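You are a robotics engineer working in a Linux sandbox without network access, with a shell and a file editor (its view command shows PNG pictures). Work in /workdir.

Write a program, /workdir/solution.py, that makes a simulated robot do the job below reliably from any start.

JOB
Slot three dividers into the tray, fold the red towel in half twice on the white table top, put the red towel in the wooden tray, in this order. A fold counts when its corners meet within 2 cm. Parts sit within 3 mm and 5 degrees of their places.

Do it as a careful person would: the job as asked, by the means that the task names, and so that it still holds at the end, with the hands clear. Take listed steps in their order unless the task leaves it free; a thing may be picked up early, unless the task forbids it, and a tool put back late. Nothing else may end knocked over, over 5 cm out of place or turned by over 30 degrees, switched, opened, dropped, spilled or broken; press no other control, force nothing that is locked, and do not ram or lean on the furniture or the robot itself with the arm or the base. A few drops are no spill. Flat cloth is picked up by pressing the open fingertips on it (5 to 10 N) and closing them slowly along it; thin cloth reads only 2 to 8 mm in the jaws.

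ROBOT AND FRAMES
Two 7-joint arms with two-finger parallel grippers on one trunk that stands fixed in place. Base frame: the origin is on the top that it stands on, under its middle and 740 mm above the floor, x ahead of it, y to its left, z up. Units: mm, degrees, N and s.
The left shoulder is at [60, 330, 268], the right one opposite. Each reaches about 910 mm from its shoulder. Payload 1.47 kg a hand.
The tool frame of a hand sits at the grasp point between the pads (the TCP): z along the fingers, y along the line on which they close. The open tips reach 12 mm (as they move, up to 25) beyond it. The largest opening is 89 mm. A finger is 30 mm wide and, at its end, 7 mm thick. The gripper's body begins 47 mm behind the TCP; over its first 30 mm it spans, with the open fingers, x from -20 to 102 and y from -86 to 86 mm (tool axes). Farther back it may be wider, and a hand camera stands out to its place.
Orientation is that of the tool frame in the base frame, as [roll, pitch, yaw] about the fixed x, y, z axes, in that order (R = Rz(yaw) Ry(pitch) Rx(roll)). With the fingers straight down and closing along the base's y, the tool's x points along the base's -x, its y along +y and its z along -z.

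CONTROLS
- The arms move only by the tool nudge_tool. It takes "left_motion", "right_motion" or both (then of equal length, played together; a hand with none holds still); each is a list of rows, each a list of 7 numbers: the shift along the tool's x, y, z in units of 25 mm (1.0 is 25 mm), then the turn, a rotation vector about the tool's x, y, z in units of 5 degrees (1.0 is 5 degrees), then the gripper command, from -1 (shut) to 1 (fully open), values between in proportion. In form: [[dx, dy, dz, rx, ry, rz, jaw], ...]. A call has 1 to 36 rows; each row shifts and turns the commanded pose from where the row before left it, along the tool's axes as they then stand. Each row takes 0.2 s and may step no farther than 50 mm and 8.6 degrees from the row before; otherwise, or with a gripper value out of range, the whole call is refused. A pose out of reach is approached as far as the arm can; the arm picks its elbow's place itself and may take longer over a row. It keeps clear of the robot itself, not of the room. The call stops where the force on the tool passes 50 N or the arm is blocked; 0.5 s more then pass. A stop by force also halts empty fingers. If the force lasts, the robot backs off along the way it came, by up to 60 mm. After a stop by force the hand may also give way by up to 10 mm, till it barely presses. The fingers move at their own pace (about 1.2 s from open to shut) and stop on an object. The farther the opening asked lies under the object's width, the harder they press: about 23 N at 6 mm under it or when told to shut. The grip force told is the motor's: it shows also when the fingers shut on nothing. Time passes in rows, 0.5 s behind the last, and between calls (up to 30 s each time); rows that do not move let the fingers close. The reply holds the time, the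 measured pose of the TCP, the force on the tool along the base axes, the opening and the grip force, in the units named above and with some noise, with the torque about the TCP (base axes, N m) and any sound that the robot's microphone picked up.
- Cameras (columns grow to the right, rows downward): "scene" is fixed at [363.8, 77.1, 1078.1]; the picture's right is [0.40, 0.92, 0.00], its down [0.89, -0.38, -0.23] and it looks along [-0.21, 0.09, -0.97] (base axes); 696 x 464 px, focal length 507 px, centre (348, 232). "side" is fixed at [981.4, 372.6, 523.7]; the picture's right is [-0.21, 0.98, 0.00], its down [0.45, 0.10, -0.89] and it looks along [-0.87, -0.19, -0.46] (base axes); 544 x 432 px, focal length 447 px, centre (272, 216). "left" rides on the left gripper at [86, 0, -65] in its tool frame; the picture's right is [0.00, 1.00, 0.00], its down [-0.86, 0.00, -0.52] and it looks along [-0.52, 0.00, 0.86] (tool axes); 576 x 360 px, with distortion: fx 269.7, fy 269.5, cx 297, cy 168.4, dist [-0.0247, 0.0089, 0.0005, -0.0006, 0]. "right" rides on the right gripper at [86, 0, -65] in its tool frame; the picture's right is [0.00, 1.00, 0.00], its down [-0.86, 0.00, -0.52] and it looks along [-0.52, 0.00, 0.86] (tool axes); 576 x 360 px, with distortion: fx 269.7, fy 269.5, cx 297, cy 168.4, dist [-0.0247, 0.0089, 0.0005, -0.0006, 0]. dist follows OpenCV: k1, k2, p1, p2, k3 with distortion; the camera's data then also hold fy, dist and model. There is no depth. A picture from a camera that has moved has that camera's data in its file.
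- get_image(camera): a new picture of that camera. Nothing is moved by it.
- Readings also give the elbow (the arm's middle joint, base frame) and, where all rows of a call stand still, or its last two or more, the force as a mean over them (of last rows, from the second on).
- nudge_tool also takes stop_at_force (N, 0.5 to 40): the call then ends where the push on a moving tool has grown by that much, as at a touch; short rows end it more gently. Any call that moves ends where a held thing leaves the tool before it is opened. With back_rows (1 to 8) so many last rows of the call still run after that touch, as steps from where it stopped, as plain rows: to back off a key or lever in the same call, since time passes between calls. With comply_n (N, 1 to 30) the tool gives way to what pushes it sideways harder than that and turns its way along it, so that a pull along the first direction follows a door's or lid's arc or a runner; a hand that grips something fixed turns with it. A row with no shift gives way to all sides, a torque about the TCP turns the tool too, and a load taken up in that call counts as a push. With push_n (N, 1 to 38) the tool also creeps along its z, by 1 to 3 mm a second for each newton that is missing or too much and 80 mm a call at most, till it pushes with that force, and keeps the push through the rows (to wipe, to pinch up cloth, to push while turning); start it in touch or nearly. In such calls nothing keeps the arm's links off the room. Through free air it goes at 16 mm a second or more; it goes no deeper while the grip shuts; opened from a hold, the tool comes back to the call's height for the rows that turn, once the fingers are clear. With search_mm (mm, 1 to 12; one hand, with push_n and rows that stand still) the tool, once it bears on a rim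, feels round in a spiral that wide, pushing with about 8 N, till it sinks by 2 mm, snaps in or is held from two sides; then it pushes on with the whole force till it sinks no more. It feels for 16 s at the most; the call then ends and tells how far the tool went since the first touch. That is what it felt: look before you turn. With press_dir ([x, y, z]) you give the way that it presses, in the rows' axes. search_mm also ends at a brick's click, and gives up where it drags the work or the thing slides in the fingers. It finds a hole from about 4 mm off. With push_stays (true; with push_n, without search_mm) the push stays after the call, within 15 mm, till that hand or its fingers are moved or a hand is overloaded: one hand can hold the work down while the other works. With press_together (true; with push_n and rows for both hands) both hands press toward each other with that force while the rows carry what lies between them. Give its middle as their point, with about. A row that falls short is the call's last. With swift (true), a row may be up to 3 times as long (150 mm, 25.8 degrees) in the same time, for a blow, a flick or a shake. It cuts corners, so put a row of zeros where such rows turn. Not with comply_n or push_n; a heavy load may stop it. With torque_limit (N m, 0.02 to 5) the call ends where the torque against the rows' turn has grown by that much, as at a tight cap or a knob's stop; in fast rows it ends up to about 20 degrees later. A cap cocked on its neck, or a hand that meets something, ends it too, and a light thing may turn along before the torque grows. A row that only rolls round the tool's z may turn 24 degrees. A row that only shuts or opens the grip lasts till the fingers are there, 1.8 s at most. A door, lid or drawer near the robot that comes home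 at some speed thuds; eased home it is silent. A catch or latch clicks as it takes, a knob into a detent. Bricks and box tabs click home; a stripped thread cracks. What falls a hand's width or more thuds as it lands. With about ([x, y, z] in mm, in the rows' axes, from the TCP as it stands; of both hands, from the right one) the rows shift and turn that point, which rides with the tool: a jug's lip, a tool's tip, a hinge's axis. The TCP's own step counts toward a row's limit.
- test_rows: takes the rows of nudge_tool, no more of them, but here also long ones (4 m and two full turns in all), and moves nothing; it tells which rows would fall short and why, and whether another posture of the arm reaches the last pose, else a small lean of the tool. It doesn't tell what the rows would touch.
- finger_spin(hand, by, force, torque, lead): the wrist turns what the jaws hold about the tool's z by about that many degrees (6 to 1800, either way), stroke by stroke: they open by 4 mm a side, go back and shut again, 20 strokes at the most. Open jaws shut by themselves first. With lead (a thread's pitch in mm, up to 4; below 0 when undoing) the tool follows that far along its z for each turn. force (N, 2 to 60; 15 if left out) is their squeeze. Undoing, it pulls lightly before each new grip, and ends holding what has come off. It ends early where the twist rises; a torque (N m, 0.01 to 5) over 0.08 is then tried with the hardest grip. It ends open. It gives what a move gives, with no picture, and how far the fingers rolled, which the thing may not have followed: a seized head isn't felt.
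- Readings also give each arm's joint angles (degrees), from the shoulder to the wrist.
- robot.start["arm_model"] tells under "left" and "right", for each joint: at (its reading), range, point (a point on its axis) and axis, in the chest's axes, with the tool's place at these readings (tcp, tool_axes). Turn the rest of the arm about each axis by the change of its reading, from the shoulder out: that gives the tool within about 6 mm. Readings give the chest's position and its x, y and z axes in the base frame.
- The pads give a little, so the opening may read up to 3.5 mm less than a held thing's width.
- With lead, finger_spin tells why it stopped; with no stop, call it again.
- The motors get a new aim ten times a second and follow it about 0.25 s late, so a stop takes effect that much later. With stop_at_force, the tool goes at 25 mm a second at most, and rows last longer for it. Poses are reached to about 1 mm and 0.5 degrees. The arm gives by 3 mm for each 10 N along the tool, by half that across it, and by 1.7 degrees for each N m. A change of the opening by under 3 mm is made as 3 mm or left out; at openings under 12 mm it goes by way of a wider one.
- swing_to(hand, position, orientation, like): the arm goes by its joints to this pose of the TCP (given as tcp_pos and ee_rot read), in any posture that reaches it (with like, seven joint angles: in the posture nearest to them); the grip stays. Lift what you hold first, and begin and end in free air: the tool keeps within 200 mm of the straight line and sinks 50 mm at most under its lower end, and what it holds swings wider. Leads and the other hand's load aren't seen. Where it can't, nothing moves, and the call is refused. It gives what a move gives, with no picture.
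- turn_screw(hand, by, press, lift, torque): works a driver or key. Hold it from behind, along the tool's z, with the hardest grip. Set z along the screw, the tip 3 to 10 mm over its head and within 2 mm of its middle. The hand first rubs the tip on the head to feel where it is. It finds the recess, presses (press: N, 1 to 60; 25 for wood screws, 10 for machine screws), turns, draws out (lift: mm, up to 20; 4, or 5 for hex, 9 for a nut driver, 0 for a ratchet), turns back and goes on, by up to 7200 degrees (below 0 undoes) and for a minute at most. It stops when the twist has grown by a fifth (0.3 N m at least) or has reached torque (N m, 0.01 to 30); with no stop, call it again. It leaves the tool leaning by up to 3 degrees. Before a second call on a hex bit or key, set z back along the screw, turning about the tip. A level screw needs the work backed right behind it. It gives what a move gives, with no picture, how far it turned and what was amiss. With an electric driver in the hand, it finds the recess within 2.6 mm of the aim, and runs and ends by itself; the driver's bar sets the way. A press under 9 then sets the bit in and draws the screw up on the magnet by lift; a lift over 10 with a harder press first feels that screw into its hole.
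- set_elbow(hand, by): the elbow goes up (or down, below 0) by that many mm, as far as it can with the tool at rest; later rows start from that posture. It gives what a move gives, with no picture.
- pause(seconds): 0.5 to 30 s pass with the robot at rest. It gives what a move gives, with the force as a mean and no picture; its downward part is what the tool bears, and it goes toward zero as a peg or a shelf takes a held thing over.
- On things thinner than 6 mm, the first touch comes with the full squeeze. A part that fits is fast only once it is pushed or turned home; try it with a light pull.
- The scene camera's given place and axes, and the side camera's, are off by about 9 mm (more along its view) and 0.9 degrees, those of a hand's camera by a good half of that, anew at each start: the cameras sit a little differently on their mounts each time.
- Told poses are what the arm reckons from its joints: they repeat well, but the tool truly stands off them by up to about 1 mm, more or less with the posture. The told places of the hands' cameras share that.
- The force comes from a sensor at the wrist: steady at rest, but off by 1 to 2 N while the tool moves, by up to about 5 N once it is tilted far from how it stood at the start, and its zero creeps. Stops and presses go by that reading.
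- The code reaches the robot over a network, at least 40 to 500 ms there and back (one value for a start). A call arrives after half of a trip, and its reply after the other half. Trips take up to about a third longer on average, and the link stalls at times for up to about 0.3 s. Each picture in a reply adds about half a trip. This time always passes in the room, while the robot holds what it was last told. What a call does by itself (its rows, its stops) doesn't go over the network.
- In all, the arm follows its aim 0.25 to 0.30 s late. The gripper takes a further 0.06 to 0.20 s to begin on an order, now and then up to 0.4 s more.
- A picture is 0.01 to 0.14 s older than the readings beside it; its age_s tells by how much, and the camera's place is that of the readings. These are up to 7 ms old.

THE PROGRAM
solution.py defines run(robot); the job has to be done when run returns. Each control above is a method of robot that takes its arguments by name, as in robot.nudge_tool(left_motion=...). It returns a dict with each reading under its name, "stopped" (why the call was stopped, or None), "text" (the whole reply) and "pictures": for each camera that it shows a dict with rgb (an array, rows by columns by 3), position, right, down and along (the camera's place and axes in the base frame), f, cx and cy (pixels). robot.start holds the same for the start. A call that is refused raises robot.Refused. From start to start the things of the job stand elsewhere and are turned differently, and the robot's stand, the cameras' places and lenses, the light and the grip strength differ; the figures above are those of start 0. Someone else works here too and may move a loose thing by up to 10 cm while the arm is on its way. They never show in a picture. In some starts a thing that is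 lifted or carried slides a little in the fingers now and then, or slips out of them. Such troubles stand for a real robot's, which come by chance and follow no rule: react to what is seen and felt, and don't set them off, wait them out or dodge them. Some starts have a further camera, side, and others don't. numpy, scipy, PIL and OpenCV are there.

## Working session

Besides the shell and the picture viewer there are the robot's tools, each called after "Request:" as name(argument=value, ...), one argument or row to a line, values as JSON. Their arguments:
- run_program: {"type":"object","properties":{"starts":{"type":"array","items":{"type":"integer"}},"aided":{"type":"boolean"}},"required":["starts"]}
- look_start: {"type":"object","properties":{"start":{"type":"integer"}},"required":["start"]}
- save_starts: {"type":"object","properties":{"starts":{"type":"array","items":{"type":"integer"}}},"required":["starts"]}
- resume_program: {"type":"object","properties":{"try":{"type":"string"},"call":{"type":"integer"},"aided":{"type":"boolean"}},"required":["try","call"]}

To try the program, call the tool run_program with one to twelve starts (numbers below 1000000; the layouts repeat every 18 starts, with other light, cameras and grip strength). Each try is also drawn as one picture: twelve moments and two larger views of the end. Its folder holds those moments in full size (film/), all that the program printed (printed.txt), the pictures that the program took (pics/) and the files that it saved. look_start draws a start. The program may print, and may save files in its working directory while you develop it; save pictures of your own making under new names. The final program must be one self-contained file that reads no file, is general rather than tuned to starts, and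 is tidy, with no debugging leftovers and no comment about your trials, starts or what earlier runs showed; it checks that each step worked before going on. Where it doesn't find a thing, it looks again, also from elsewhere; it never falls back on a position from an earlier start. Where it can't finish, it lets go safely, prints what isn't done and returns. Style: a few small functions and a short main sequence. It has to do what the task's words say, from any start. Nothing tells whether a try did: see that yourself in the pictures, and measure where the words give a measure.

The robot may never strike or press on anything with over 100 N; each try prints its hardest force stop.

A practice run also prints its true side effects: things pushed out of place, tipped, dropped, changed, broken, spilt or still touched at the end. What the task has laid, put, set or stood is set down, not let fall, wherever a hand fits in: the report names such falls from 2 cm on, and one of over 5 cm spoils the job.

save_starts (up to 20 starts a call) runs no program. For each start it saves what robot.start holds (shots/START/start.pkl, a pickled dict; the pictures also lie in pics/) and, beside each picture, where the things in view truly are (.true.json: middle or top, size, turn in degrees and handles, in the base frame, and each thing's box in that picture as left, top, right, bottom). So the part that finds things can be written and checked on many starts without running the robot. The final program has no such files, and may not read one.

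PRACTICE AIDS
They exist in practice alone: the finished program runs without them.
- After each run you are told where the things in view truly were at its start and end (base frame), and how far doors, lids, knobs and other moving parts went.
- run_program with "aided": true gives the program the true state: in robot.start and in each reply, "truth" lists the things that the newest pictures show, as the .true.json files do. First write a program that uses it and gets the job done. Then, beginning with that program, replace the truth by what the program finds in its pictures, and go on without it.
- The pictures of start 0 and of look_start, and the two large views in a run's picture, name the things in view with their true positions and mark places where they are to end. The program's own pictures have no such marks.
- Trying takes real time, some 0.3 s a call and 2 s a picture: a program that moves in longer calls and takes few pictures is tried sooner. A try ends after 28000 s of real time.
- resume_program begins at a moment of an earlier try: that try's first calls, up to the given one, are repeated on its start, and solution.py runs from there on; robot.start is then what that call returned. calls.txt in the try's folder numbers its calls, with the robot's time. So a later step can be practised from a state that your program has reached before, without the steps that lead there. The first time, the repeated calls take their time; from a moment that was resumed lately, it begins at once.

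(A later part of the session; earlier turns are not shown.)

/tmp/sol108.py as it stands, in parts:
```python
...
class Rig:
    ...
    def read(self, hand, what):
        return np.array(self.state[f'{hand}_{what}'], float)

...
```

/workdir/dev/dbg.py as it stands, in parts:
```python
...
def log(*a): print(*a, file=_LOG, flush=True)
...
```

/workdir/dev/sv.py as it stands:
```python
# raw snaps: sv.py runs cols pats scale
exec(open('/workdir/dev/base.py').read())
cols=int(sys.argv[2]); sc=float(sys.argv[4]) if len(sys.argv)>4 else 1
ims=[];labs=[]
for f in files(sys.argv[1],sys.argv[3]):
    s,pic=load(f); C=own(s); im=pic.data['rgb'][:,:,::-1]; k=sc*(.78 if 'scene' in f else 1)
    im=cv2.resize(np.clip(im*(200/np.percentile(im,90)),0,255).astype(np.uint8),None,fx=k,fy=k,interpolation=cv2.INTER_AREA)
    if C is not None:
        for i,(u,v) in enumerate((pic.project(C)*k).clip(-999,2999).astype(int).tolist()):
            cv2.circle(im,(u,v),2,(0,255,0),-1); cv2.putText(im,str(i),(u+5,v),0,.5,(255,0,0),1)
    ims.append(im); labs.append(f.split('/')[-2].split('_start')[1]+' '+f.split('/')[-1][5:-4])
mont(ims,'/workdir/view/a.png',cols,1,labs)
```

View /workdir/view/a.png

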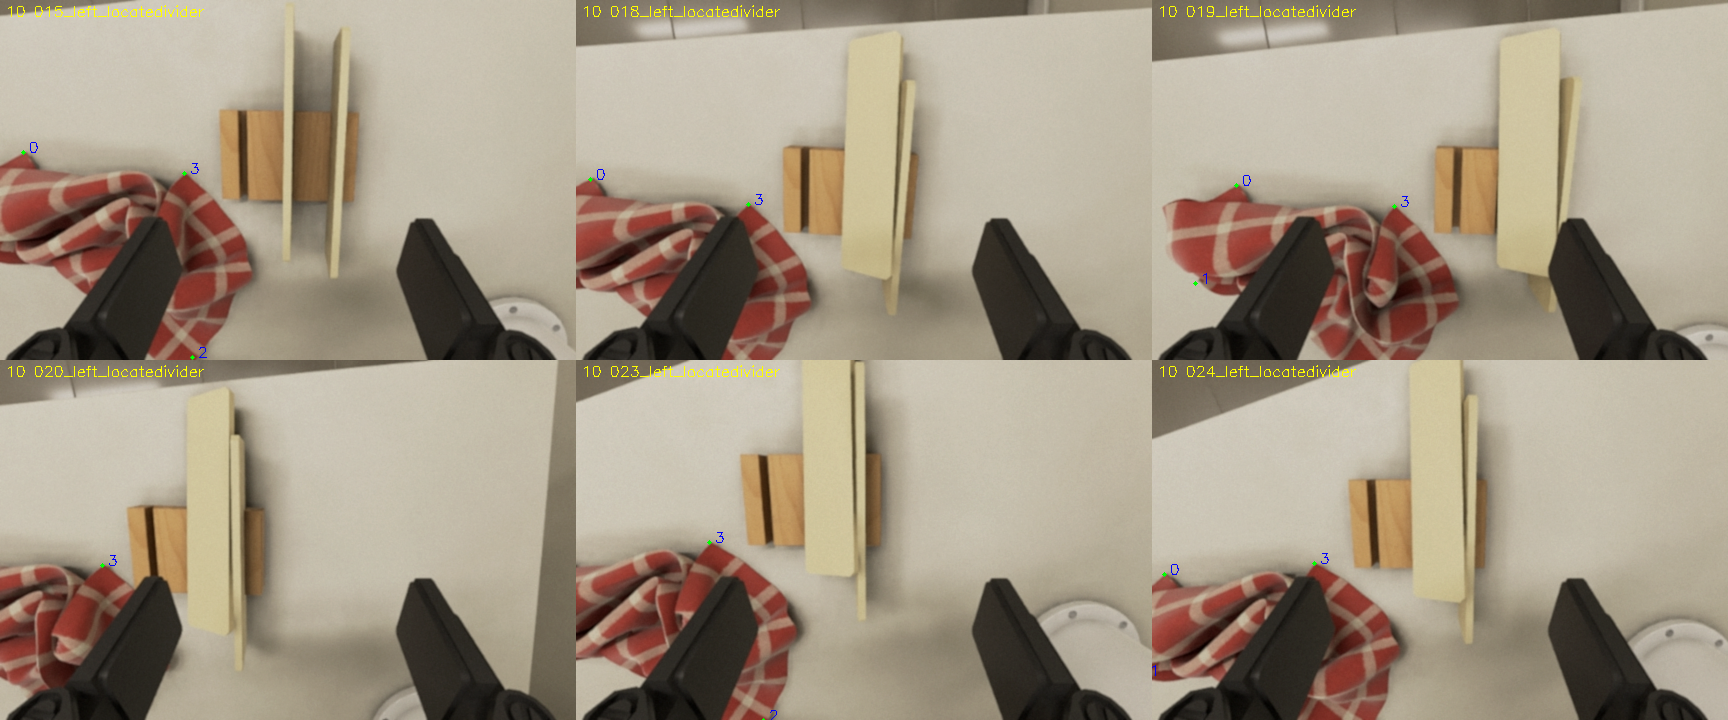

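```bash
cd /workdir && python - <<'E'
import glob,re,collections
rows=collections.defaultdict(list)
for f in sorted(glob.glob('runs/*_start*/log.txt')):
    n=int(f.split('/')[1].split('_')[0]); s=int(f.split('start')[1].split('/')[0])
    T=open(f).read()
    if 'gripped' not in T or n<85: continue
    head=T.split('DIVIDERS')[0]
    rows[s].append((n,head.count('S gripped'),head.count('left the tool'),head.count('slid in'),'ok' if 'DIVIDERS' in T else '-'))
for s in sorted(rows): print(s,rows[s])
E
grep -h "left the tool" runs/1[01]*/log.txt | wc -l; cat runs/111_start10/printed.txt
```

```text
0 [(93, 3, 0, 0, 'ok'), (108, 4, 0, 0, 'ok'), (111, 5, 2, 0, 'ok')]
1 [(108, 3, 0, 0, 'ok')]
2 [(108, 3, 0, 0, 'ok'), (111, 6, 0, 3, 'ok')]
3 [(108, 3, 0, 0, 'ok'), (111, 3, 0, 0, 'ok')]
4 [(108, 3, 0, 0, 'ok'), (111, 3, 0, 0, 'ok')]
5 [(108, 3, 0, 0, 'ok')]
6 [(111, 4, 1, 0, 'ok')]
7 [(111, 4, 1, 0, 'ok')]
8 [(108, 4, 2, 0, 'ok'), (111, 4, 1, 0, 'ok')]
9 [(108, 3, 0, 0, 'ok')]
10 [(94, 3, 0, 0, 'ok'), (111, 14, 3, 0, '-')]
11 [(111, 3, 0, 0, 'ok')]
12 [(108, 3, 0, 0, 'ok')]
13 [(108, 3, 0, 0, 'ok'), (111, 3, 0, 0, 'ok')]
14 [(111, 4, 0, 0, 'ok')]
16 [(108, 3, 0, 0, 'ok')]
17 [(104, 7, 3, 0, 'ok'), (108, 11, 4, 3, 'ok'), (111, 3, 0, 0, 'ok')]
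26
Not done: slotting the dividers, folding the towel and putting it in the tray (the dividers are not all in their slots).
```

```bash
cd /workdir && for f in runs/10[48]_*/log.txt runs/111_*/log.txt; do awk -v f=$f '/DIVIDERS/{d=1} /left the tool|slid in/{print f, (d?"TOW":"DIV"), substr($0,1,70), "<<", substr(prev,1,90)} /^  S |^held/{prev=$0}' $f; done
```

```text
runs/104_start17/log.txt DIV STOP 45.9 stopped (left hand): the held thing left the tool; the comma <<   S gripped t 35.9 call 21 | l [ 351 -199   54  -16    1    0] F[0.3, -0.1, -0.1] w5.9 | r
runs/104_start17/log.txt DIV STOP 116.2 stopped (right hand): the held thing left the tool; the com <<   S handed t 95.5 call 49 | l [280  13 162 180   0  44] F[-0.8, -2.2, -2.8] w47.9 | r [373
runs/104_start17/log.txt DIV STOP 337.7 stopped in row 5 (left hand): the held thing left the tool; <<   S gripped t 336.2 call 195 | l [339   3  54   1   0   0] F[0.1, -0.1, 0.6] w5.9 | r [ 49
runs/104_start17/log.txt TOW STOP 859.6 stopped in row 3 (right hand): the held thing left the tool <<   S closed t 858.5 call 473 | l [279 350 259  45   0   0] F[-0.1, 0.4, 0.0] w60.1 | r [364
runs/104_start17/log.txt TOW STOP 1199.9 stopped in row 12 (left hand): the held thing left the too <<   S air t 1160.1 call 630 | l [368   4 219  55 -90   0] F[-0.1, 0.3, -0.2] w11.9 | r [310 
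runs/108_start0/log.txt TOW STOP 367.3 stopped in row 12 (left hand): the held thing left the tool <<   S air t 327.2 call 183 | l [307  71 690 -46  21   0] F[-0.2, 0.3, 0.4] w1.5 | r [245  31
runs/108_start1/log.txt TOW STOP 621.5 stopped in row 12 (left hand): the held thing left the tool <<   S taut 282 t 577.1 call 314 | l [350  -9 481  85   0   0] F[0.0, -1.9, -0.2] w2.3 | r [ 
runs/108_start12/log.txt TOW STOP 350.3 stopped in row 12 (right hand): the held thing left the too <<   S air t 301.8 call 143 | l [ 310  -70  690 -123   20    0] F[0.2, 0.1, 0.1] w1.6 | r [31
runs/108_start17/log.txt DIV STOP 109.0 stopped in row 15 (left hand): the held thing left the tool <<   S down 37.4 lever -0.23 t 100.8 call 71 | l [ 66 590  87  90 -10   1] F[0.1, -0.4, 1.6] 
runs/108_start17/log.txt DIV   S set down t 109.0 call 75 | l [310 551 127   0   0   0] F[0.0, 0.2, <<   S down 37.4 lever -0.23 t 100.8 call 71 | l [ 66 590  87  90 -10   1] F[0.1, -0.4, 1.6] 
runs/108_start17/log.txt DIV STOP 129.1 stopped in row 7 (left hand): the held thing left the tool; <<   S gripped t 127.2 call 86 | l [313 552  54   0   0   0] F[0.2, 0.2, 0.2] w5.9 | r [ 493 
runs/108_start17/log.txt DIV SETBACK a divider slid in the fingers 201.9 143 << held [-26.1  -0.5  14.9] [-2.4  6.8 -0.5] 0.32 place [ 67.2 551.4  30. ]
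runs/108_start17/log.txt DIV SETBACK a divider slid in the fingers 259.9 178 << held [-26.9  -1.1  22.5] [-1.5 11.3  0.4] 0.3700787401574803 place [ 67.7 554.1  30. ]
runs/108_start17/log.txt DIV STOP 292.3 stopped (left hand): the held thing left the tool; the comm <<   S gripped t 288.3 call 194 | l [311 552  54   0   1   0] F[-0.3, 0.2, 0.3] w5.9 | r [ 49
runs/108_start17/log.txt DIV SETBACK a divider slid in the fingers 349.3 238 << held [-27.2  -0.9  16.8] [-1.8  8.9  0.2] 0.3559322033898305 place [ 60.5 546.3  30. ]
runs/108_start8/log.txt DIV STOP 117.6 stopped (left hand): the held thing left the tool; the comm <<   S gripped t 108.8 call 65 | l [ 287 -176   54  -35    0    0] F[0.3, 0.1, 0.0] w5.9 | r 
runs/108_start8/log.txt DIV STOP 118.3 stopped (left hand): the held thing left the tool; the comm <<   S gripped t 108.8 call 65 | l [ 287 -176   54  -35    0    0] F[0.3, 0.1, 0.0] w5.9 | r 
runs/111_start0/log.txt DIV STOP 81.0 stopped in row 6 (left hand): the held thing left the tool;  <<   S gripped t 79.3 call 43 | l [ 312 -142   53   -2    0    0] F[-0.1, 0.2, 0.1] w6.0 | r 
runs/111_start0/log.txt DIV STOP 107.0 stopped in row 6 (left hand): the held thing left the tool; <<   S gripped t 105.3 call 57 | l [ 319 -141   54   -2    0    0] F[-0.1, 0.2, 0.0] w6.0 | r
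runs/111_start10/log.txt DIV STOP 35.7 stopped in row 8 (left hand): the held thing left the tool;  <<   S gripped t 33.5 call 21 | l [336 -75  53  -7   0   0] F[0.0, 0.1, 0.0] w6.0 | r [ 492 -
runs/111_start10/log.txt DIV STOP 99.0 stopped in row 7 (left hand): the held thing left the tool;  <<   S gripped t 97.2 call 57 | l [ 333 -116   55   -7    0    0] F[0.1, 0.4, 0.5] w6.0 | r [
runs/111_start10/log.txt DIV STOP 124.8 stopped in row 8 (left hand): the held thing left the tool; <<   S gripped t 122.6 call 71 | l [ 348 -117   54   -7    0    0] F[0.3, 0.1, 0.2] w6.0 | r 
runs/111_start11/log.txt TOW STOP 363.9 stopped in row 12 (left hand): the held thing left the tool <<   S taut 364.8132057902194 t 328.9 call 158 | l [350  33 400  85   0   0] F[-0.2, -1.7, 0.
runs/111_start17/log.txt TOW STOP 359.3 stopped in row 12 (left hand): the held thing left the tool <<   S pinched t 332.6 call 179 | l [279 350 260  45   0   0] F[-0.1, 0.0, 0.5] w59.7 | r [ 3
runs/111_start17/log.txt TOW STOP 406.2 stopped in row 3 (right hand): the held thing left the tool <<   S closed t 404.8 call 209 | l [195 338  75  85   0   0] F[-0.3, -0.2, 0.3] w2.3 | r [ 35
runs/111_start2/log.txt DIV SETBACK a divider slid in the fingers 60.5 38 << held [-23.7   1.   -9.3] [ -0.1 -11.2  -0.3] 0.5 place [ 327.  -547.4   30. ]
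runs/111_start2/log.txt DIV SETBACK a divider slid in the fingers 156.7 88 << held [-23.2  -1.2 -20. ] [-5.3 -5.6 -1.4] 0.46987951807228917 place [ 292.3 -543.9   30. ]
runs/111_start2/log.txt DIV SETBACK a divider slid in the fingers 241.4 133 << held [-27.3  -0.7  -2.5] [-4.2 -7.  -0.5] 0.4563106796116505 place [ 257.1 -542.9   30. ]
runs/111_start2/log.txt TOW STOP 502.2 stopped in row 12 (left hand): the held thing left the tool <<   S taut 282 t 448.7 call 242 | l [350  -9 480  85   0   0] F[0.5, -1.4, -0.3] w2.8 | r [ 
runs/111_start6/log.txt DIV STOP 85.9 stopped in row 11 (right hand): the held thing left the tool <<   S gripped t 80.4 call 44 | l [492 487 440  20   0   0] F[0.1, 0.1, 0.0] w88.9 | r [197 1
runs/111_start7/log.txt DIV STOP 36.7 stopped in row 8 (right hand): the held thing left the tool; <<   S gripped t 34.5 call 23 | l [492 487 440  20   0   0] F[0.2, 0.0, -0.2] w88.7 | r [280 
runs/111_start8/log.txt DIV STOP 75.4 stopped in row 6 (left hand): the held thing left the tool;  <<   S gripped t 73.5 call 43 | l [ 310 -143   53  -34    1    0] F[0.5, 0.3, 0.3] w5.9 | r [
```

```bash
cd /workdir && grep -A1 '^held' runs/111_start2/log.txt runs/108_start17/log.txt | grep -v '^--' | cut -c1-170; diff <(sed -n '/def fetch_divider/,/^def insert/p' runs/108_start8/solution.py) <(sed -n '/def fetch_divider/,/^def insert/p' solution.py); grep -n '^CARRY' runs/108_start8/solution.py; cd dev; python sv.py '111_start2' 3 'insertdivider' 1
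```

```text
runs/111_start2/log.txt:held [-31.8  -0.1  22.8] [-0.  -0.6 -0. ] 0.6075949367088608 place [ 326.5 -550.7   30. ]
runs/111_start2/log.txt-   true tray [325.0, -552.0, 171.0] -90.0 10 [-32.7   0.5  24.1]
runs/111_start2/log.txt:held [-25.8  -1.4 -20.4] [-5.9 -8.  -1. ] 0.5529411764705883 place [ 326.6 -547.9   30. ]
runs/111_start2/log.txt-   true tray [326.0, -552.0, 177.0] -90.0 0 [-32.    0.5  17.9]
runs/111_start2/log.txt:held [-23.7   1.   -9.3] [ -0.1 -11.2  -0.3] 0.5 place [ 327.  -547.4   30. ]
runs/111_start2/log.txt-   true tray [326.0, -552.0, 220.0] -89.0 3 [-22.5   0.6 -23.6]
runs/111_start2/log.txt:held [-28.6   0.   24.7] [-0.1  0.1 -0.1] 0.5903614457831325 place [ 327.3 -548.1   30. ]
runs/111_start2/log.txt-   true tray [327.0, -553.0, 171.0] -89.0 10 [-29.2  -0.2  24.8]
runs/111_start2/log.txt:held [-29.7  -0.2  21.8] [-0.2 -0.6 -0. ] 0.6163522012578616 place [ 291.8 -547.5   30. ]
runs/111_start2/log.txt-   true tray [292.0, -550.0, 172.0] -89.0 10 [-31.   -0.1  23.4]
runs/111_start2/log.txt:held [-28.6   0.   10.8] [-1.8 -7.8 -0.4] 0.6220472440944882 place [ 291.9 -546.    30. ]
runs/111_start2/log.txt-   true tray [292.0, -550.0, 178.0] -89.0 1 [-31.    0.6  17.7]
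runs/111_start2/log.txt:held [-23.2  -1.2 -20. ] [-5.3 -5.6 -1.4] 0.46987951807228917 place [ 292.3 -543.9   30. ]
runs/111_start2/log.txt-   true tray [292.0, -549.0, 183.0] -89.0 7 [-29.4   0.5  12.2]
runs/111_start2/log.txt:held [-28.7   0.5  28.8] [ 0.5  0.1 -0.2] 0.5502958579881657 place [ 292.3 -543.5   30. ]
runs/111_start2/log.txt-   true tray [293.0, -550.0, 172.0] -88.0 10 [-28.   -0.   23.7]
runs/111_start2/log.txt:held [-30.2   0.1  25.4] [ 0.1  0.1 -0.1] 0.6196319018404908 place [ 256.9 -544.6   30. ]
runs/111_start2/log.txt-   true tray [257.0, -548.0, 171.0] -88.0 10 [-30.5   0.3  23.9]
runs/111_start2/log.txt:held [-27.3  -0.7  -2.5] [-4.2 -7.  -0.5] 0.4563106796116505 place [ 257.1 -542.9   30. ]
runs/111_start2/log.txt-   true tray [257.0, -548.0, 176.0] -89.0 1 [-30.7   0.1  19. ]
runs/111_start2/log.txt:held [-28.    0.1  24.4] [ 0.1 -0.4 -0.1] 0.6036585365853658 place [ 257.4 -542.6   30. ]
runs/111_start2/log.txt-   true tray [258.0, -548.0, 172.0] -88.0 10 [-28.5   0.6  23.7]
runs/108_start17/log.txt:held [-30.8   0.3  27.9] [ 0.1  2.6 -0.1] 0.6586826347305389 place [ 70.4 550.9  30. ]
runs/108_start17/log.txt-   true tray [72.0, 555.0, 170.0] -90.0 12 [-30.4   0.2  25.1]
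runs/108_start17/log.txt:held [-30.6   0.3  29.4] [ 0.3  4.3 -0.1] 0.6176470588235294 place [ 69.8 548.3  30. ]
runs/108_start17/log.txt-   true tray [71.0, 555.0, 170.0] -89.0 14 [-30.7   0.5  25.6]
runs/108_start17/log.txt:held [-30.3   0.3  26.6] [-0.   3.7 -0.2] 0.6144578313253012 place [ 69.7 549.   30. ]
runs/108_start17/log.txt-   true tray [70.0, 553.0, 169.0] -89.0 14 [-30.5   0.5  26.4]
runs/108_start17/log.txt:held [-30.7   0.3  30.5] [ 0.3  4.7 -0.1] 0.6569767441860465 place [ 70.4 549.2  30. ]
runs/108_start17/log.txt-   true tray [70.0, 553.0, 169.0] -89.0 14 [-30.3   0.6  25.7]
runs/108_start17/log.txt:held [-30.1   0.3  29.4] [ 0.1  7.4 -0.1] 0.631578947368421 place [ 70.6 551.1  30. ]
runs/108_start17/log.txt-   true tray [71.0, 554.0, 168.0] -90.0 17 [-29.8   0.7  27.3]
runs/108_start17/log.txt:held [-29.8   0.2  29.5] [-0.1  8.2 -0.1] 0.6309523809523809 place [ 70.9 551.   30. ]
runs/108_start17/log.txt-   true tray [71.0, 556.0, 167.0] -89.0 18 [-30.   -0.3  28.2]
runs/108_start17/log.txt:held [-30.1   0.2  30. ] [-0.   8.1 -0.1] 0.6107784431137725 place [ 69.  552.4  30. ]
runs/108_start17/log.txt-   true tray [71.0, 556.0, 167.0] -90.0 18 [-30.1  -0.   28.6]
runs/108_start17/log.txt:held [-29.1  -0.3  24.9] [-0.5  9.5  0.1] 0.6598639455782312 place [ 68.1 555.4  30. ]
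runs/108_start17/log.txt-   true tray [69.0, 558.0, 166.0] -90.0 21 [-30.1   0.3  30. ]
runs/108_start17/log.txt:held [-29.8   0.1  29.5] [-0.1  4.   0.1] 0.622093023255814 place [ 68.2 555.8  30. ]
runs/108_start17/log.txt-   true tray [71.0, 561.0, 167.0] -91.0 14 [-30.1   0.5  27.7]
runs/108_start17/log.txt:held [-29.7   0.3  32.5] [ 0.2  6.9 -0.1] 0.6264367816091954 place [ 68.4 555.9  30. ]
runs/108_start17/log.txt-   true tray [69.0, 562.0, 166.0] -90.0 17 [-29.4   0.8  29. ]
runs/108_start17/log.txt:held [-29.5   0.3  32.1] [-0.   7.8 -0.1] 0.6272189349112426 place [ 68.3 555.7  30. ]
runs/108_start17/log.txt-   true tray [69.0, 562.0, 166.0] -90.0 17 [-29.3   0.3  29.4]
runs/108_start17/log.txt:held [-28.8  -0.1  26.4] [-0.4  7.2 -0.1] 0.6291390728476821 place [ 66.  555.8  30. ]
runs/108_start17/log.txt-   true tray [69.0, 562.0, 166.0] -90.0 17 [-29.1   0.5  29.2]
runs/108_start17/log.txt:held [-29.3   0.5  31.8] [ 0.1  7.9 -0.3] 0.5562130177514792 place [ 66.8 556.2  30. ]
runs/108_start17/log.txt-   true tray [67.0, 561.0, 166.0] -91.0 17 [-30.2   0.7  29.5]
runs/108_start17/log.txt:held [-27.9  -0.1  31.7] [-0.4  8.7 -0. ] 0.5900621118012422 place [ 65.2 552.9  30. ]
runs/108_start17/log.txt-   true tray [68.0, 564.0, 160.0] -91.0 20 [-28.4   0.6  35.5]
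runs/108_start17/log.txt:held [-27.9  -0.2  30.9] [-0.4  8.8 -0. ] 0.6503067484662577 place [ 64.3 550.7  30. ]
runs/108_start17/log.txt-   true tray [66.0, 561.0, 160.0] -90.0 20 [-28.2   0.6  35.2]
runs/108_start17/log.txt:held [-26.1  -0.5  14.9] [-2.4  6.8 -0.5] 0.32 place [ 67.2 551.4  30. ]
runs/108_start17/log.txt-   true tray [65.0, 562.0, 156.0] -89.0 30 [-25.4   0.8  40.3]
runs/108_start17/log.txt:held [-29.4   0.4  32.4] [ 0.4  4.1 -0.1] 0.6069364161849711 place [ 64.4 551.7  30. ]
runs/108_start17/log.txt-   true tray [64.0, 558.0, 169.0] -90.0 13 [-28.7   0.1  26.1]
runs/108_start17/log.txt:held [-29.4   0.4  32.9] [ 0.5  5.2 -0.1] 0.6101694915254238 place [ 63.1 551.3  30. ]
runs/108_start17/log.txt-   true tray [64.0, 557.0, 169.0] -90.0 14 [-29.6  -0.1  26.4]
runs/108_start17/log.txt:held [-29.    0.3  30.2] [ 0.2  5.9 -0.1] 0.6704545454545454 place [ 67.7 550.6  30. ]
runs/108_start17/log.txt-   true tray [63.0, 557.0, 168.0] -90.0 15 [-29.4   0.4  27.3]
runs/108_start17/log.txt:held [-26.9  -1.1  22.5] [-1.5 11.3  0.4] 0.3700787401574803 place [ 67.7 554.1  30. ]
runs/108_start17/log.txt-   true tray [68.0, 560.0, 159.0] -90.0 28 [-26.9  -0.   36.7]
runs/108_start17/log.txt:held [-29.3   0.2  26.3] [-0.   0.3  0.1] 0.6748466257668712 place [ 63.4 554.4  30. ]
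runs/108_start17/log.txt-   true tray [64.0, 559.0, 171.0] -90.0 10 [-29.7   0.6  23.9]
runs/108_start17/log.txt:held [-29.2   0.4  29. ] [ 0.2  2.4 -0.2] 0.6411764705882353 place [ 62.5 552.8  30. ]
runs/108_start17/log.txt-   true tray [63.0, 560.0, 170.0] -90.0 12 [-29.3   0.2  25.4]
runs/108_start17/log.txt:held [-27.7  -0.2  25.9] [-0.4  8.1 -0. ] 0.5918367346938775 place [ 64.  550.3  30. ]
runs/108_start17/log.txt-   true tray [63.0, 560.0, 165.0] -90.0 20 [-28.4   0.   30.3]
runs/108_start17/log.txt:held [-27.7  -0.2  27.9] [-0.4  9.4 -0. ] 0.6556291390728477 place [ 61.4 549.8  30. ]
runs/108_start17/log.txt-   true tray [64.0, 557.0, 165.0] -89.0 20 [-28.3   0.4  30.1]
runs/108_start17/log.txt:held [-27.8   1.6  26.5] [-1.4  7.7 -1. ] 0.5507246376811594 place [ 61.9 551.5  30. ]
runs/108_start17/log.txt-   true tray [61.0, 558.0, 159.0] -89.0 26 [-27.9   0.2  36.1]
runs/108_start17/log.txt:held [-27.2  -0.9  16.8] [-1.8  8.9  0.2] 0.3559322033898305 place [ 60.5 546.3  30. ]
runs/108_start17/log.txt-   true tray [62.0, 561.0, 160.0] -90.0 27 [-26.6   0.3  36.1]
runs/108_start17/log.txt:held [-30.5   0.3  27.2] [ 0.2 -0.   0. ] 0.654320987654321 place [ 61.7 546.3  30. ]
runs/108_start17/log.txt-   true tray [62.0, 551.0, 172.0] -89.0 10 [-29.8   0.4  22.9]
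runs/108_start17/log.txt:held [-30.8   0.4  30.4] [ 0.5  2.  -0.1] 0.6529411764705882 place [ 60.7 545.3  30. ]
runs/108_start17/log.txt-   true tray [62.0, 551.0, 171.0] -89.0 11 [-30.    0.7  24.4]
runs/108_start17/log.txt:held [-30.3   0.4  28.4] [ 0.2  2.9 -0.2] 0.6428571428571429 place [ 60.8 543.9  30. ]
runs/108_start17/log.txt-   true tray [61.0, 550.0, 171.0] -89.0 12 [-30.3   0.5  24.4]
runs/108_start17/log.txt:held [-30.5   0.3  29.3] [ 0.4  3.2 -0. ] 0.6588235294117647 place [ 59.2 544.5  30. ]
runs/108_start17/log.txt-   true tray [61.0, 548.0, 171.0] -89.0 12 [-30.7   0.   23.9]
runs/108_start17/log.txt:held [-30.    0.3  29.5] [ 0.1  4.6 -0.1] 0.6149425287356322 place [ 59.5 542.1  30. ]
runs/108_start17/log.txt-   true tray [60.0, 550.0, 169.0] -89.0 14 [-29.5   0.8  26.6]
runs/108_start17/log.txt:held [-30.    0.4  31.2] [ 0.3  5.4 -0.2] 0.6228571428571429 place [ 58.3 542.   30. ]
runs/108_start17/log.txt-   true tray [59.0, 547.0, 169.0] -88.0 14 [-29.9   0.1  25.9]
runs/108_start17/log.txt:held [-28.5   1.   23.7] [-0.8  9.3 -0.7] 0.5474452554744526 place [ 57.3 542.6  30. ]
runs/108_start17/log.txt-   true tray [59.0, 549.0, 166.0] -89.0 23 [-28.8   0.6  29.5]
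runs/108_start17/log.txt:held [-29.3   0.4  28.9] [-0.1  9.4 -0.2] 0.5568862275449101 place [ 58.9 543.   30. ]
runs/108_start17/log.txt-   true tray [58.0, 548.0, 168.0] -88.0 19 [-30.2   0.7  27.2]
runs/108_start17/log.txt:held [-30.1   0.6  29.1] [ 0.2  0.3 -0.2] 0.6626506024096386 place [ 57.8 542.7  30. ]
runs/108_start17/log.txt-   true tray [60.0, 548.0, 172.0] -89.0 10 [-29.4   0.3  23.3]
runs/108_start17/log.txt:held [-29.7   0.3  29.3] [ 0.2  2.3 -0.1] 0.6352941176470588 place [ 58.  541.7  30. ]
runs/108_start17/log.txt-   true tray [58.0, 548.0, 169.0] -88.0 12 [-30.    0.4  26.6]
runs/108_start17/log.txt:held [-29.1   0.2  28.1] [ 0.1  3.6 -0.1] 0.6167664670658682 place [ 57.1 539.2  30. ]
runs/108_start17/log.txt-   true tray [58.0, 547.0, 170.0] -88.0 13 [-29.4   0.1  25.3]
runs/108_start17/log.txt:held [-29.4   0.3  29. ] [ 0.1  3.6 -0.1] 0.6568047337278107 place [ 57.9 539.1  30. ]
runs/108_start17/log.txt-   true tray [57.0, 545.0, 169.0] -88.0 13 [-29.1   0.2  26.4]
runs/108_start17/log.txt:held [-29.4   0.3  28.5] [ 0.1  3.8 -0.1] 0.650887573964497 place [ 58.6 538.   30. ]
runs/108_start17/log.txt-   true tray [59.0, 544.0, 169.0] -88.0 14 [-29.7   1.   26.6]
runs/108_start17/log.txt:held [-29.4   0.4  29.7] [ 0.2  4.4 -0.2] 0.6589595375722543 place [ 57.  538.5  30. ]
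runs/108_start17/log.txt-   true tray [59.0, 544.0, 169.0] -88.0 14 [-29.6   0.6  26.7]
runs/108_start17/log.txt:held [-29.2   0.3  30.2] [ 0.2  5.2 -0.1] 0.632183908045977 place [ 57.3 538.4  30. ]
runs/108_start17/log.txt-   true tray [57.0, 544.0, 169.0] -88.0 14 [-29.5  -0.2  26.5]
runs/108_start17/log.txt:held [-28.8   0.2  29. ] [-0.   7.8 -0.2] 0.5882352941176471 place [ 56.4 539.6  30. ]
runs/108_start17/log.txt-   true tray [57.0, 544.0, 168.0] -88.0 17 [-29.6   0.3  27.2]
runs/108_start17/log.txt:held [-29.4   0.1  30.3] [-0.1  4.3  0.1] 0.6190476190476191 place [ 57.3 540.3  30. ]
runs/108_start17/log.txt-   true tray [58.0, 546.0, 167.0] -89.0 14 [-29.5   0.3  28.3]
runs/108_start17/log.txt:held [-28.9   0.3  35.5] [ 0.1  8.8 -0.2] 0.6363636363636364 place [ 57.1 540.4  30. ]
runs/108_start17/log.txt-   true tray [58.0, 547.0, 163.0] -89.0 18 [-29.2   0.8  32.6]
runs/108_start17/log.txt:held [-28.6   0.1  30.7] [-0.1  7.6 -0.1] 0.5722543352601156 place [ 54.3 541.2  30. ]
runs/108_start17/log.txt-   true tray [57.0, 547.0, 163.0] -88.0 18 [-29.4   0.3  32.9]
runs/108_start17/log.txt:held [-29.    0.2  33.9] [-0.   8.5 -0.1] 0.5875706214689266 place [ 60.7 540.   30. ]
runs/108_start17/log.txt-   true tray [54.0, 548.0, 163.0] -88.0 18 [-28.7   0.1  32.5]
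runs/108_start17/log.txt:held [-30.7   0.5  26.4] [ 0.2  0.5 -0.1] 0.6809815950920245 place [ 96.1 542.4  30. ]
runs/108_start17/log.txt-   true tray [96.0, 546.0, 173.0] -89.0 10 [-30.1   0.4  21.9]
runs/108_start17/log.txt:held [-29.8   0.6  29.9] [ 0.4  0.7 -0.2] 0.6167664670658682 place [130.  544.6  30. ]
runs/108_start17/log.txt-   true tray [127.0, 550.0, 172.0] -89.0 9 [-29.5   0.3  24. ]
691:CARRY = 200.    # height at which a divider clears all things, even if it hangs askew
```

View /workdir/view/a.png

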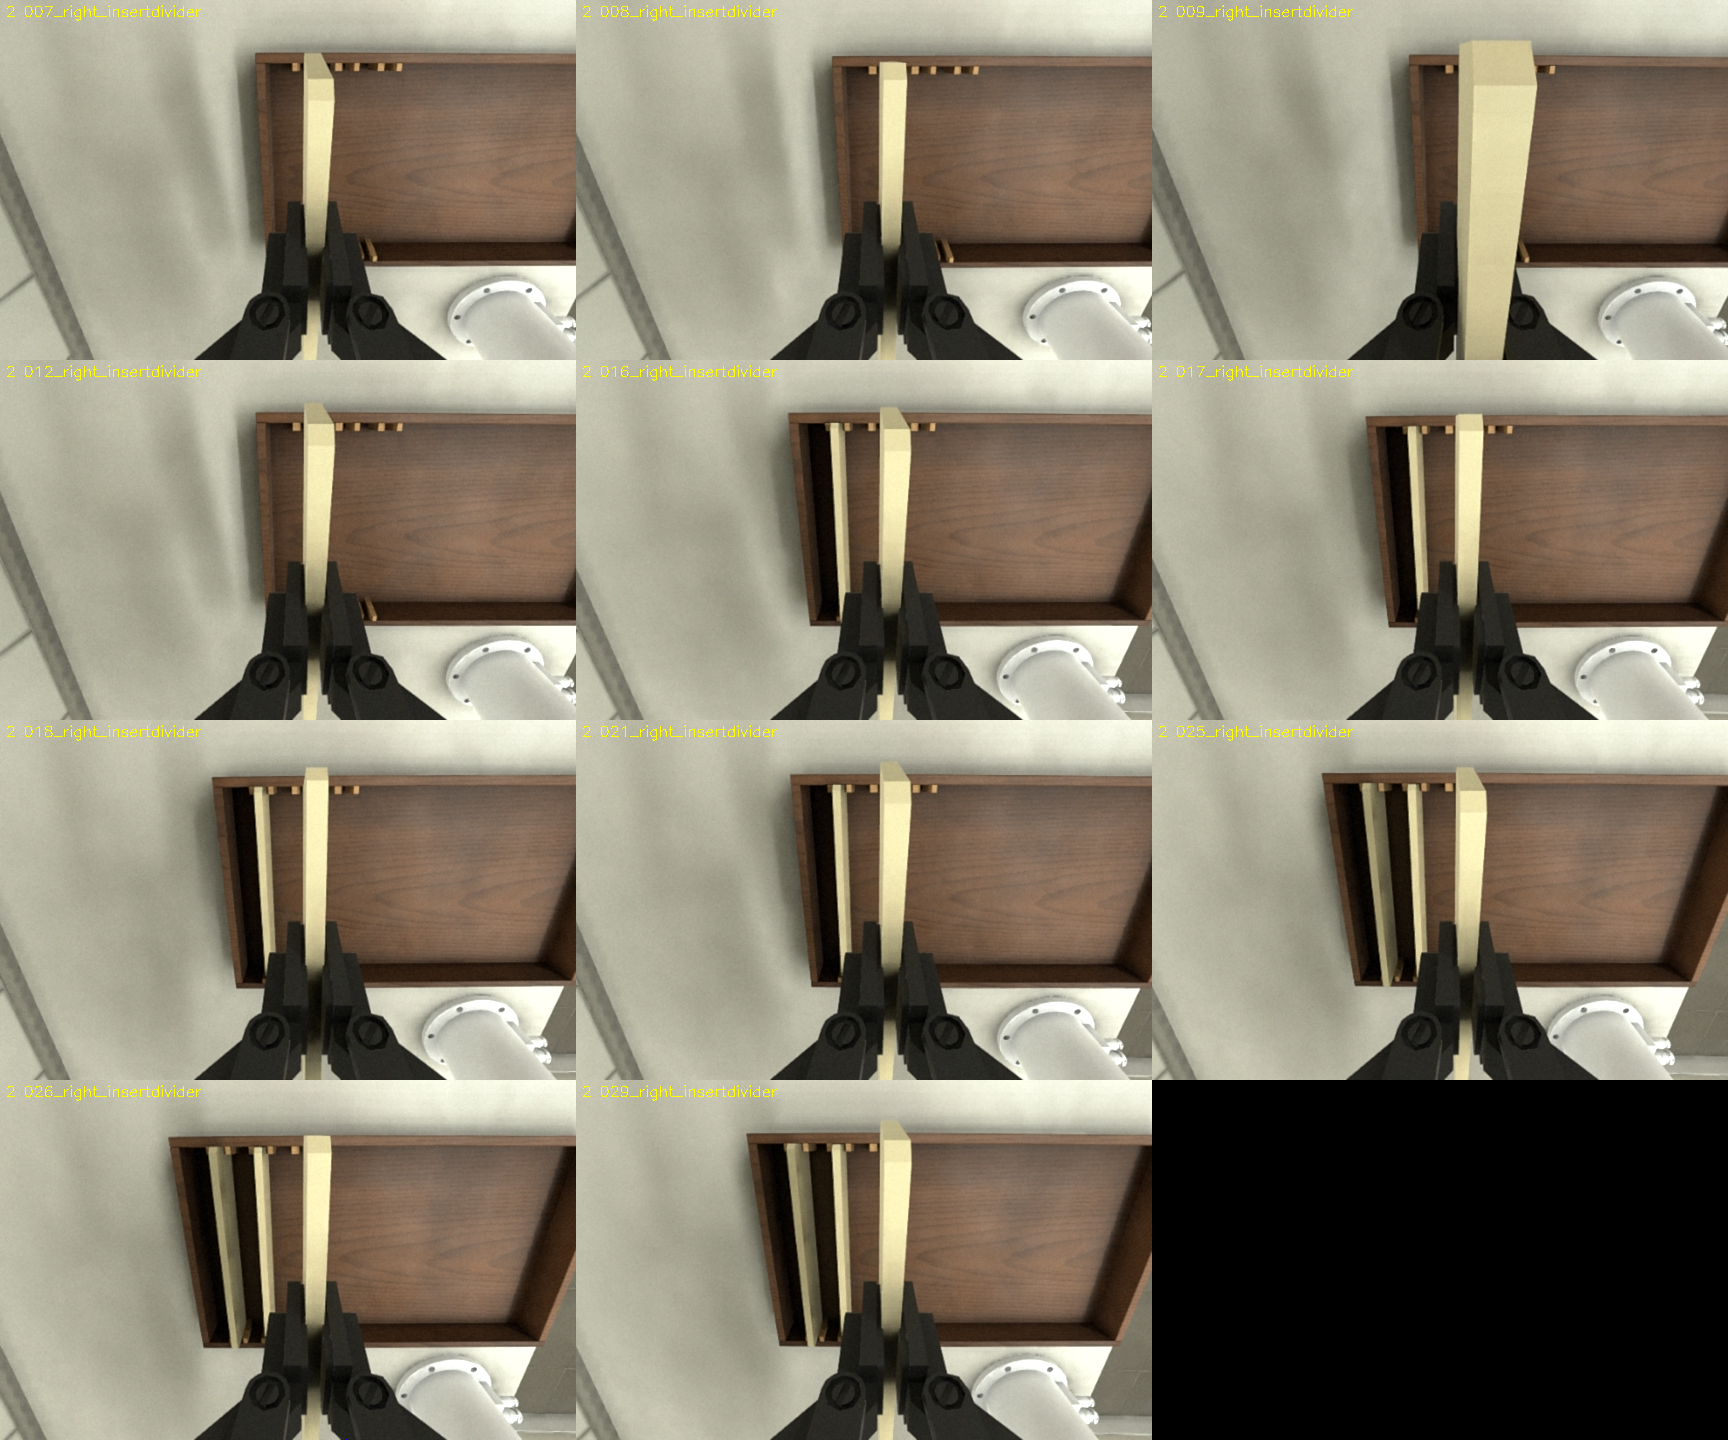

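```bash
cd /workdir && sed -n '1,/DIVIDERS/p' runs/111_start2/log.txt | grep  '^held\|true wood\|S down\|^above\|^rim\|true tray.*\] \[\|true tray.*[0-9] \[' | cut -c1-130 | head -50; grep -h "S down" runs/111_*/log.txt | grep lever | awk '{print $3}' | tr '\n' ' '
```

```text
rim [176.44, -548.4, 0.1] 0.7850467289719626
rim [177.89, -550.11, 0.2] 0.992462311557789
rim [178.35, -550.47, 0.13] 0.9171597633136095
rim [178.95, -551.3, 0.25] 0.8394160583941606
held [-31.8  -0.1  22.8] [-0.  -0.6 -0. ] 0.6075949367088608 place [ 326.5 -550.7   30. ]
   true tray [325.0, -552.0, 171.0] -90.0 10 [-32.7   0.5  24.1]
   true wood [178.0, -550.0, 20.0] -90.0 0 [-61.1 147.7 172.1]
above [-0.  -0.4  0.4  0.1 -0.1  0.1]
  S down 10.8 lever 0.06 t 50.0 call 29 | l [492 487 440  20   0   0] F[0.1, 0.3, -0.1] w88.7 | r [ 326 -580   64  -90    0    0] 
rim [179.13, -549.66, 0.69] 0.8357664233576643
held [-25.8  -1.4 -20.4] [-5.9 -8.  -1. ] 0.5529411764705883 place [ 326.6 -547.9   30. ]
   true tray [326.0, -552.0, 177.0] -90.0 0 [-32.    0.5  17.9]
   true wood [178.0, -548.0, 20.0] -90.0 0 [-63.2 148.5 171.9]
above [ 1.8 -1.8  1.9  0.1  0.3  0.5]
  S down 29.0 lever -0.27 t 57.8 call 35 | l [492 487 440  20   0   0] F[0.1, 0.0, 0.1] w88.7 | r [ 328 -574   42  -90    7    6] 
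rim [179.52, -549.16, 0.69] 0.7854545454545454
held [-23.7   1.   -9.3] [ -0.1 -11.2  -0.3] 0.5 place [ 327.  -547.4   30. ]
   true tray [326.0, -552.0, 220.0] -89.0 3 [-22.5   0.6 -23.6]
   true wood [179.0, -548.0, 20.0] -90.0 0 [-63.4 147.9 172. ]
rim [179.54, -549.25, 0.57] 0.8651026392961877
   true wood [179.0, -549.0, 20.0] -90.0 0 
rim [179.82, -549.84, 0.68] 0.8218181818181818
held [-28.6   0.   24.7] [-0.1  0.1 -0.1] 0.5903614457831325 place [ 327.3 -548.1   30. ]
   true tray [327.0, -553.0, 171.0] -89.0 10 [-29.2  -0.2  24.8]
   true wood [179.0, -549.0, 20.0] -90.0 0 [-61.1 147.7 172.6]
above [-0.3  0.2  0.  -0.2 -0.1 -0.3]
  S down -0.7 lever 0.12 t 106.3 call 58 | l [492 488 440  20   0   0] F[0.1, 0.2, 0.1] w88.7 | r [ 328 -576   54  -89    0    0] 
rim [179.56, -548.3, 0.83] 0.8905325443786982
rim [179.36, -549.21, 0.87] 0.8154362416107382
held [-29.7  -0.2  21.8] [-0.2 -0.6 -0. ] 0.6163522012578616 place [ 291.8 -547.5   30. ]
   true tray [292.0, -550.0, 172.0] -89.0 10 [-31.   -0.1  23.4]
   true wood [179.0, -548.0, 20.0] -89.0 0 [-61.6 112.3 172.8]
above [ 0.8  0.4 -0.3  0.3 -0.   0.2]
  S down 12.1 lever -0.07 t 144.6 call 79 | l [492 487 440  20   0   0] F[0.0, 0.2, -0.2] w88.7 | r [ 292 -576   64  -89    0    0
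rim [179.38, -548.24, 1.13] 0.835016835016835
held [-28.6   0.   10.8] [-1.8 -7.8 -0.4] 0.6220472440944882 place [ 291.9 -546.    30. ]
   true tray [292.0, -550.0, 178.0] -89.0 1 [-31.    0.6  17.7]
   true wood [179.0, -547.0, 20.0] -89.0 0 [-62.9 114.1 172.1]
above [ 0.1 -1.   0.2 -0.  -0.5 -0.1]
  S down 17.2 lever -0.03 t 153.3 call 85 | l [492 487 440  20   0   0] F[-0.1, 0.3, -0.1] w88.7 | r [ 292 -571   62  -89    8    
rim [179.85, -546.65, 1.42] 0.8389261744966443
held [-23.2  -1.2 -20. ] [-5.3 -5.6 -1.4] 0.46987951807228917 place [ 292.3 -543.9   30. ]
   true tray [292.0, -549.0, 183.0] -89.0 7 [-29.4   0.5  12.2]
   true wood [179.0, -546.0, 20.0] -89.0 0 [-62.3 113.5 172. ]
rim [180.14, -545.89, 1.39] 0.9253731343283582
   true wood [179.0, -546.0, 20.0] -89.0 0 
rim [179.82, -546.35, 1.43] 0.8215488215488216
held [-28.7   0.5  28.8] [ 0.5  0.1 -0.2] 0.5502958579881657 place [ 292.3 -543.5   30. ]
   true tray [293.0, -550.0, 172.0] -88.0 10 [-28.   -0.   23.7]
   true wood [179.0, -546.0, 20.0] -89.0 0 [-62.  114.3 171.6]
-1.3 -0.2 -0.2 0.2 -0.4 0.4 -3.9 -1.0 -1.3 -1.2 -1.5 2.8 1.7 -1.5 -2.2 -3.9 -2.9 10.8 29.0 -0.7 12.1 17.2 -4.8 9.0 -1.5 -0.8 -0.8 -1.0 -0.7 -0.9 -0.9 0.7 0.4 0.4 -0.8 -0.7 -0.7 -1.1 -1.6 0.3 
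```

```bash
cd /workdir && ls -lt --time-style=full-iso runs | awk '{print $7, $9}' | cut -c1-60 | sed -n '1,32p'; cat dev/x27.py; for r in 109 110; do head -3 runs/${r}_*/calls.txt; tail -2 runs/${r}_*/calls.txt; head -3 runs/${r}_*/log.txt | cut -c1-200; done; sed -n '/def stow_towel/,$p' dev/tow9.py
```

```text
 
09:49:09.163114232 111_start13
09:48:45.787113246 111_start3
09:48:06.247111578 111_start17
09:46:25.083107311 111_start4
09:45:53.363105973 111_start6
09:44:48.671103245 111_start14
09:44:48.439103235 111_start2
09:44:37.439102771 111_start8
09:43:55.067100984 111_start11
09:42:35.851097643 111_start7
09:33:39.127075005 111_start0
09:28:55.423063038 111_start10
09:08:49.359012169 110_start9
09:08:23.187011065 109_start10
08:58:21.258985676 108_start16
08:56:31.414981043 108_start1
08:55:11.714977682 108_start2
08:53:06.974972420 108_start5
08:52:34.250971040 108_start9
08:50:30.270965811 108_start0
08:49:01.010962046 108_start3
08:48:13.442960040 108_start8
08:47:35.814958453 108_start13
08:46:54.974956730 108_start12
08:41:18.170942524 108_start17
08:36:49.322931185 108_start4
08:23:38.762897840 107_start10
08:01:40.494842238 106_start10
07:53:21.802821204 105_start10
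07:41:15.494790569 104_start17
06:43:35.618644638 103_start10
_take_up, _take_diagonal, _first = take_up, take_diagonal, [1]
def take_up(rig, side):
    if not _first: _take_up(rig, side)
def take_diagonal(rig, side):
    return _first.pop() * 524 if _first else _take_diagonal(rig, side)
@guarded
def run(robot):
    rig = resumed(robot); side = 1; log('RESUMED')
    try:
        packet = fold_towel(rig, side); log('FOLDED', is_neat(packet[0], 1), _C[0])
        tray = inspect_tray(rig, Tray(np.array([222., 550.]), 180.))[0]
        log('STOWED', is_neat(stow_towel(rig, tray, *packet), 1))
    except Setback as e:
        log('SETBACK', e); truth(rig, 'setback')
1 4.6 s swing_to
2 11.2 s pause
1 4.6 s swing_to
2 11.2 s pause
1 4.5 s swing_to
2 11.5 s pause
1 4.5 s swing_to
2 11.5 s pause
def stow_towel(rig, tray, packet, name):
    """Take the folded towel by the end that has no corners and draw it in over the tray's front, so that it trails flat."""
    side = int(np.sign(tray.middle[1]))
    hand, place, ahead = HANDS[::side][0], compartment(tray), heading_near(tray.heading, 0)
    heading, onward = packet.heading, unit(packet.heading)
    spot = packet.centre - (packet.size[0] / 2 - 38) * onward
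    need(pinch(rig, {hand: [*spot, heading + 90 * side]}, 56, 10, onward, least=7.6), 'the folded towel was not caught')

    def at(x, z):
        return {hand: [*(place + x * unit(ahead)), z, ahead + 90 * side]}

    front = (tray.middle - place) @ unit(ahead) + 230
    carry(rig, [{hand: [*(spot + x * onward), z, heading + 90 * side]} for x, z in ((50, 130), (140, 250))])
    truth(rig, 'hanging') #D
    carry(rig, [{hand: [place[0] + front, 300 * side, 280, 90 * side]}, at(front, 280), at(front, 220)], 20)
    carry(rig, [at(92, 165), at(17, 100), at(-38, 48)], 12)
    rig.move(at(-38, 25), 4, stop_at_force=3)
    truth(rig, 'laid') #D
    rig.grip({hand: 56}, 10, -24 * unit(ahead), push_n=4)
    rig.shift(hand, 130, 14)
    return see_packet(rig, side, place, 12, name, 90 * side)head: cannot open 'runs/109_*/log.txt' for reading: No such file or directory
head: cannot open 'runs/110_*/log.txt' for reading: No such file or directory
```

```bash
cd /workdir && for f in runs/0[7-9]*/log.txt runs/1*/log.txt; do grep -H "FOLDED" $f | head -1 | sed 's/runs.//;s/.log.txt//' ; done | awk '{printf "%s  ", $0; if (NR%3==0) print ""}'; echo; grep -A8 'FOLDED' runs/111_start8/log.txt | cut -c1-220;  grep -B3 'FOLDED' runs/111_start{8,6,13}/log.txt | cut -c1-250; nproc
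```

```text
084_start12:FOLDED 0 251  095_start10:FOLDED (array([299.8, 121.2]), -1.3001480102539062, array([208.8, 175.5]), 1) 157  096_start10:FOLDED (array([317.5, 134.9]), 3.813171625137329, array([207.4, 160.9]), 1) 37  
107_start10:FOLDED True 137  108_start0:FOLDED False 594.3 305  108_start1:FOLDED False 743.1 396  
108_start16:FOLDED False 786.1 376  108_start9:FOLDED True 634.2 292  111_start11:FOLDED True 612.6 291  
111_start13:FOLDED True 656.5 345  111_start14:FOLDED True 662.9 360  111_start17:FOLDED True 668.0 338  
111_start2:FOLDED True 666.2 356  111_start3:FOLDED True 656.0 349  111_start6:FOLDED True 659.7 322  
111_start8:FOLDED True 546.0 311  
FOLDED True 546.0 311
NEAT 1
  P 50 inspecttray call 315
tray 0.8568273160697186 [222.4 550. ] 0
rim [222.42, 549.92, 0.26] 0.9590163934426229
seated 1.0 -95.0 99.0
seated 1.0 -96.0 98.0
seated 1.0 -103.0 97.0
  S closed t 566.5 call 322 | l [320  92  28  -3   0  -1] F[-0.1, -1.6, 8.2] w12.0 | r [ 493 -487  440  -20    0    0] F[-0.6, 0.2, 0.5] w30.5 
runs/111_start8/log.txt-  T #49 seepacket t 546.0 call 311 ([[414, 199, 18], [413, 208, 1], [413, 211, 3], [415, 211, 11]], 0.26, 18.0, 'spread', 19)
runs/111_start8/log.txt-packet [305.3 135.4] -3.1108932495117188 [209.5 161.5] 0.9857524683371285 [414.2 209.9] [-1.2  9. ] 0.3961698793241348
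runs/111_start8/log.txt-NEAT 1
runs/111_start8/log.txt:FOLDED True 546.0 311
--
runs/111_start6/log.txt-  T #53 seepacket t 659.7 call 322 ([[427, -213, 1], [425, -213, 3], [426, -200, 15], [421, -213, 1]], 0.27, 16.0, 'spread', 19)
runs/111_start6/log.txt-packet [ 323.1 -136.7] 3.969589948654175 [205.1 156.1] 0.9816052433728405 [ 430.5 -208.7] [ 3.  10.5] 0.4762882756897535
runs/111_start6/log.txt-NEAT 1
runs/111_start6/log.txt:FOLDED True 659.7 322
--
runs/111_start13/log.txt-  T #52 seepacket t 656.5 call 345 ([[431, 219, 6], [432, 224, 10], [429, 214, 12], [430, 218, 2]], 0.26, 15.0, 'spread', 10)
runs/111_start13/log.txt-packet [325.  146.2] -2.4992294311523438 [205.8 157.6] 0.9820339870127419 [430.5 221.8] [1.5 9. ] 0.46268308273214825
runs/111_start13/log.txt-NEAT 1
runs/111_start13/log.txt:FOLDED True 656.5 345
2
```

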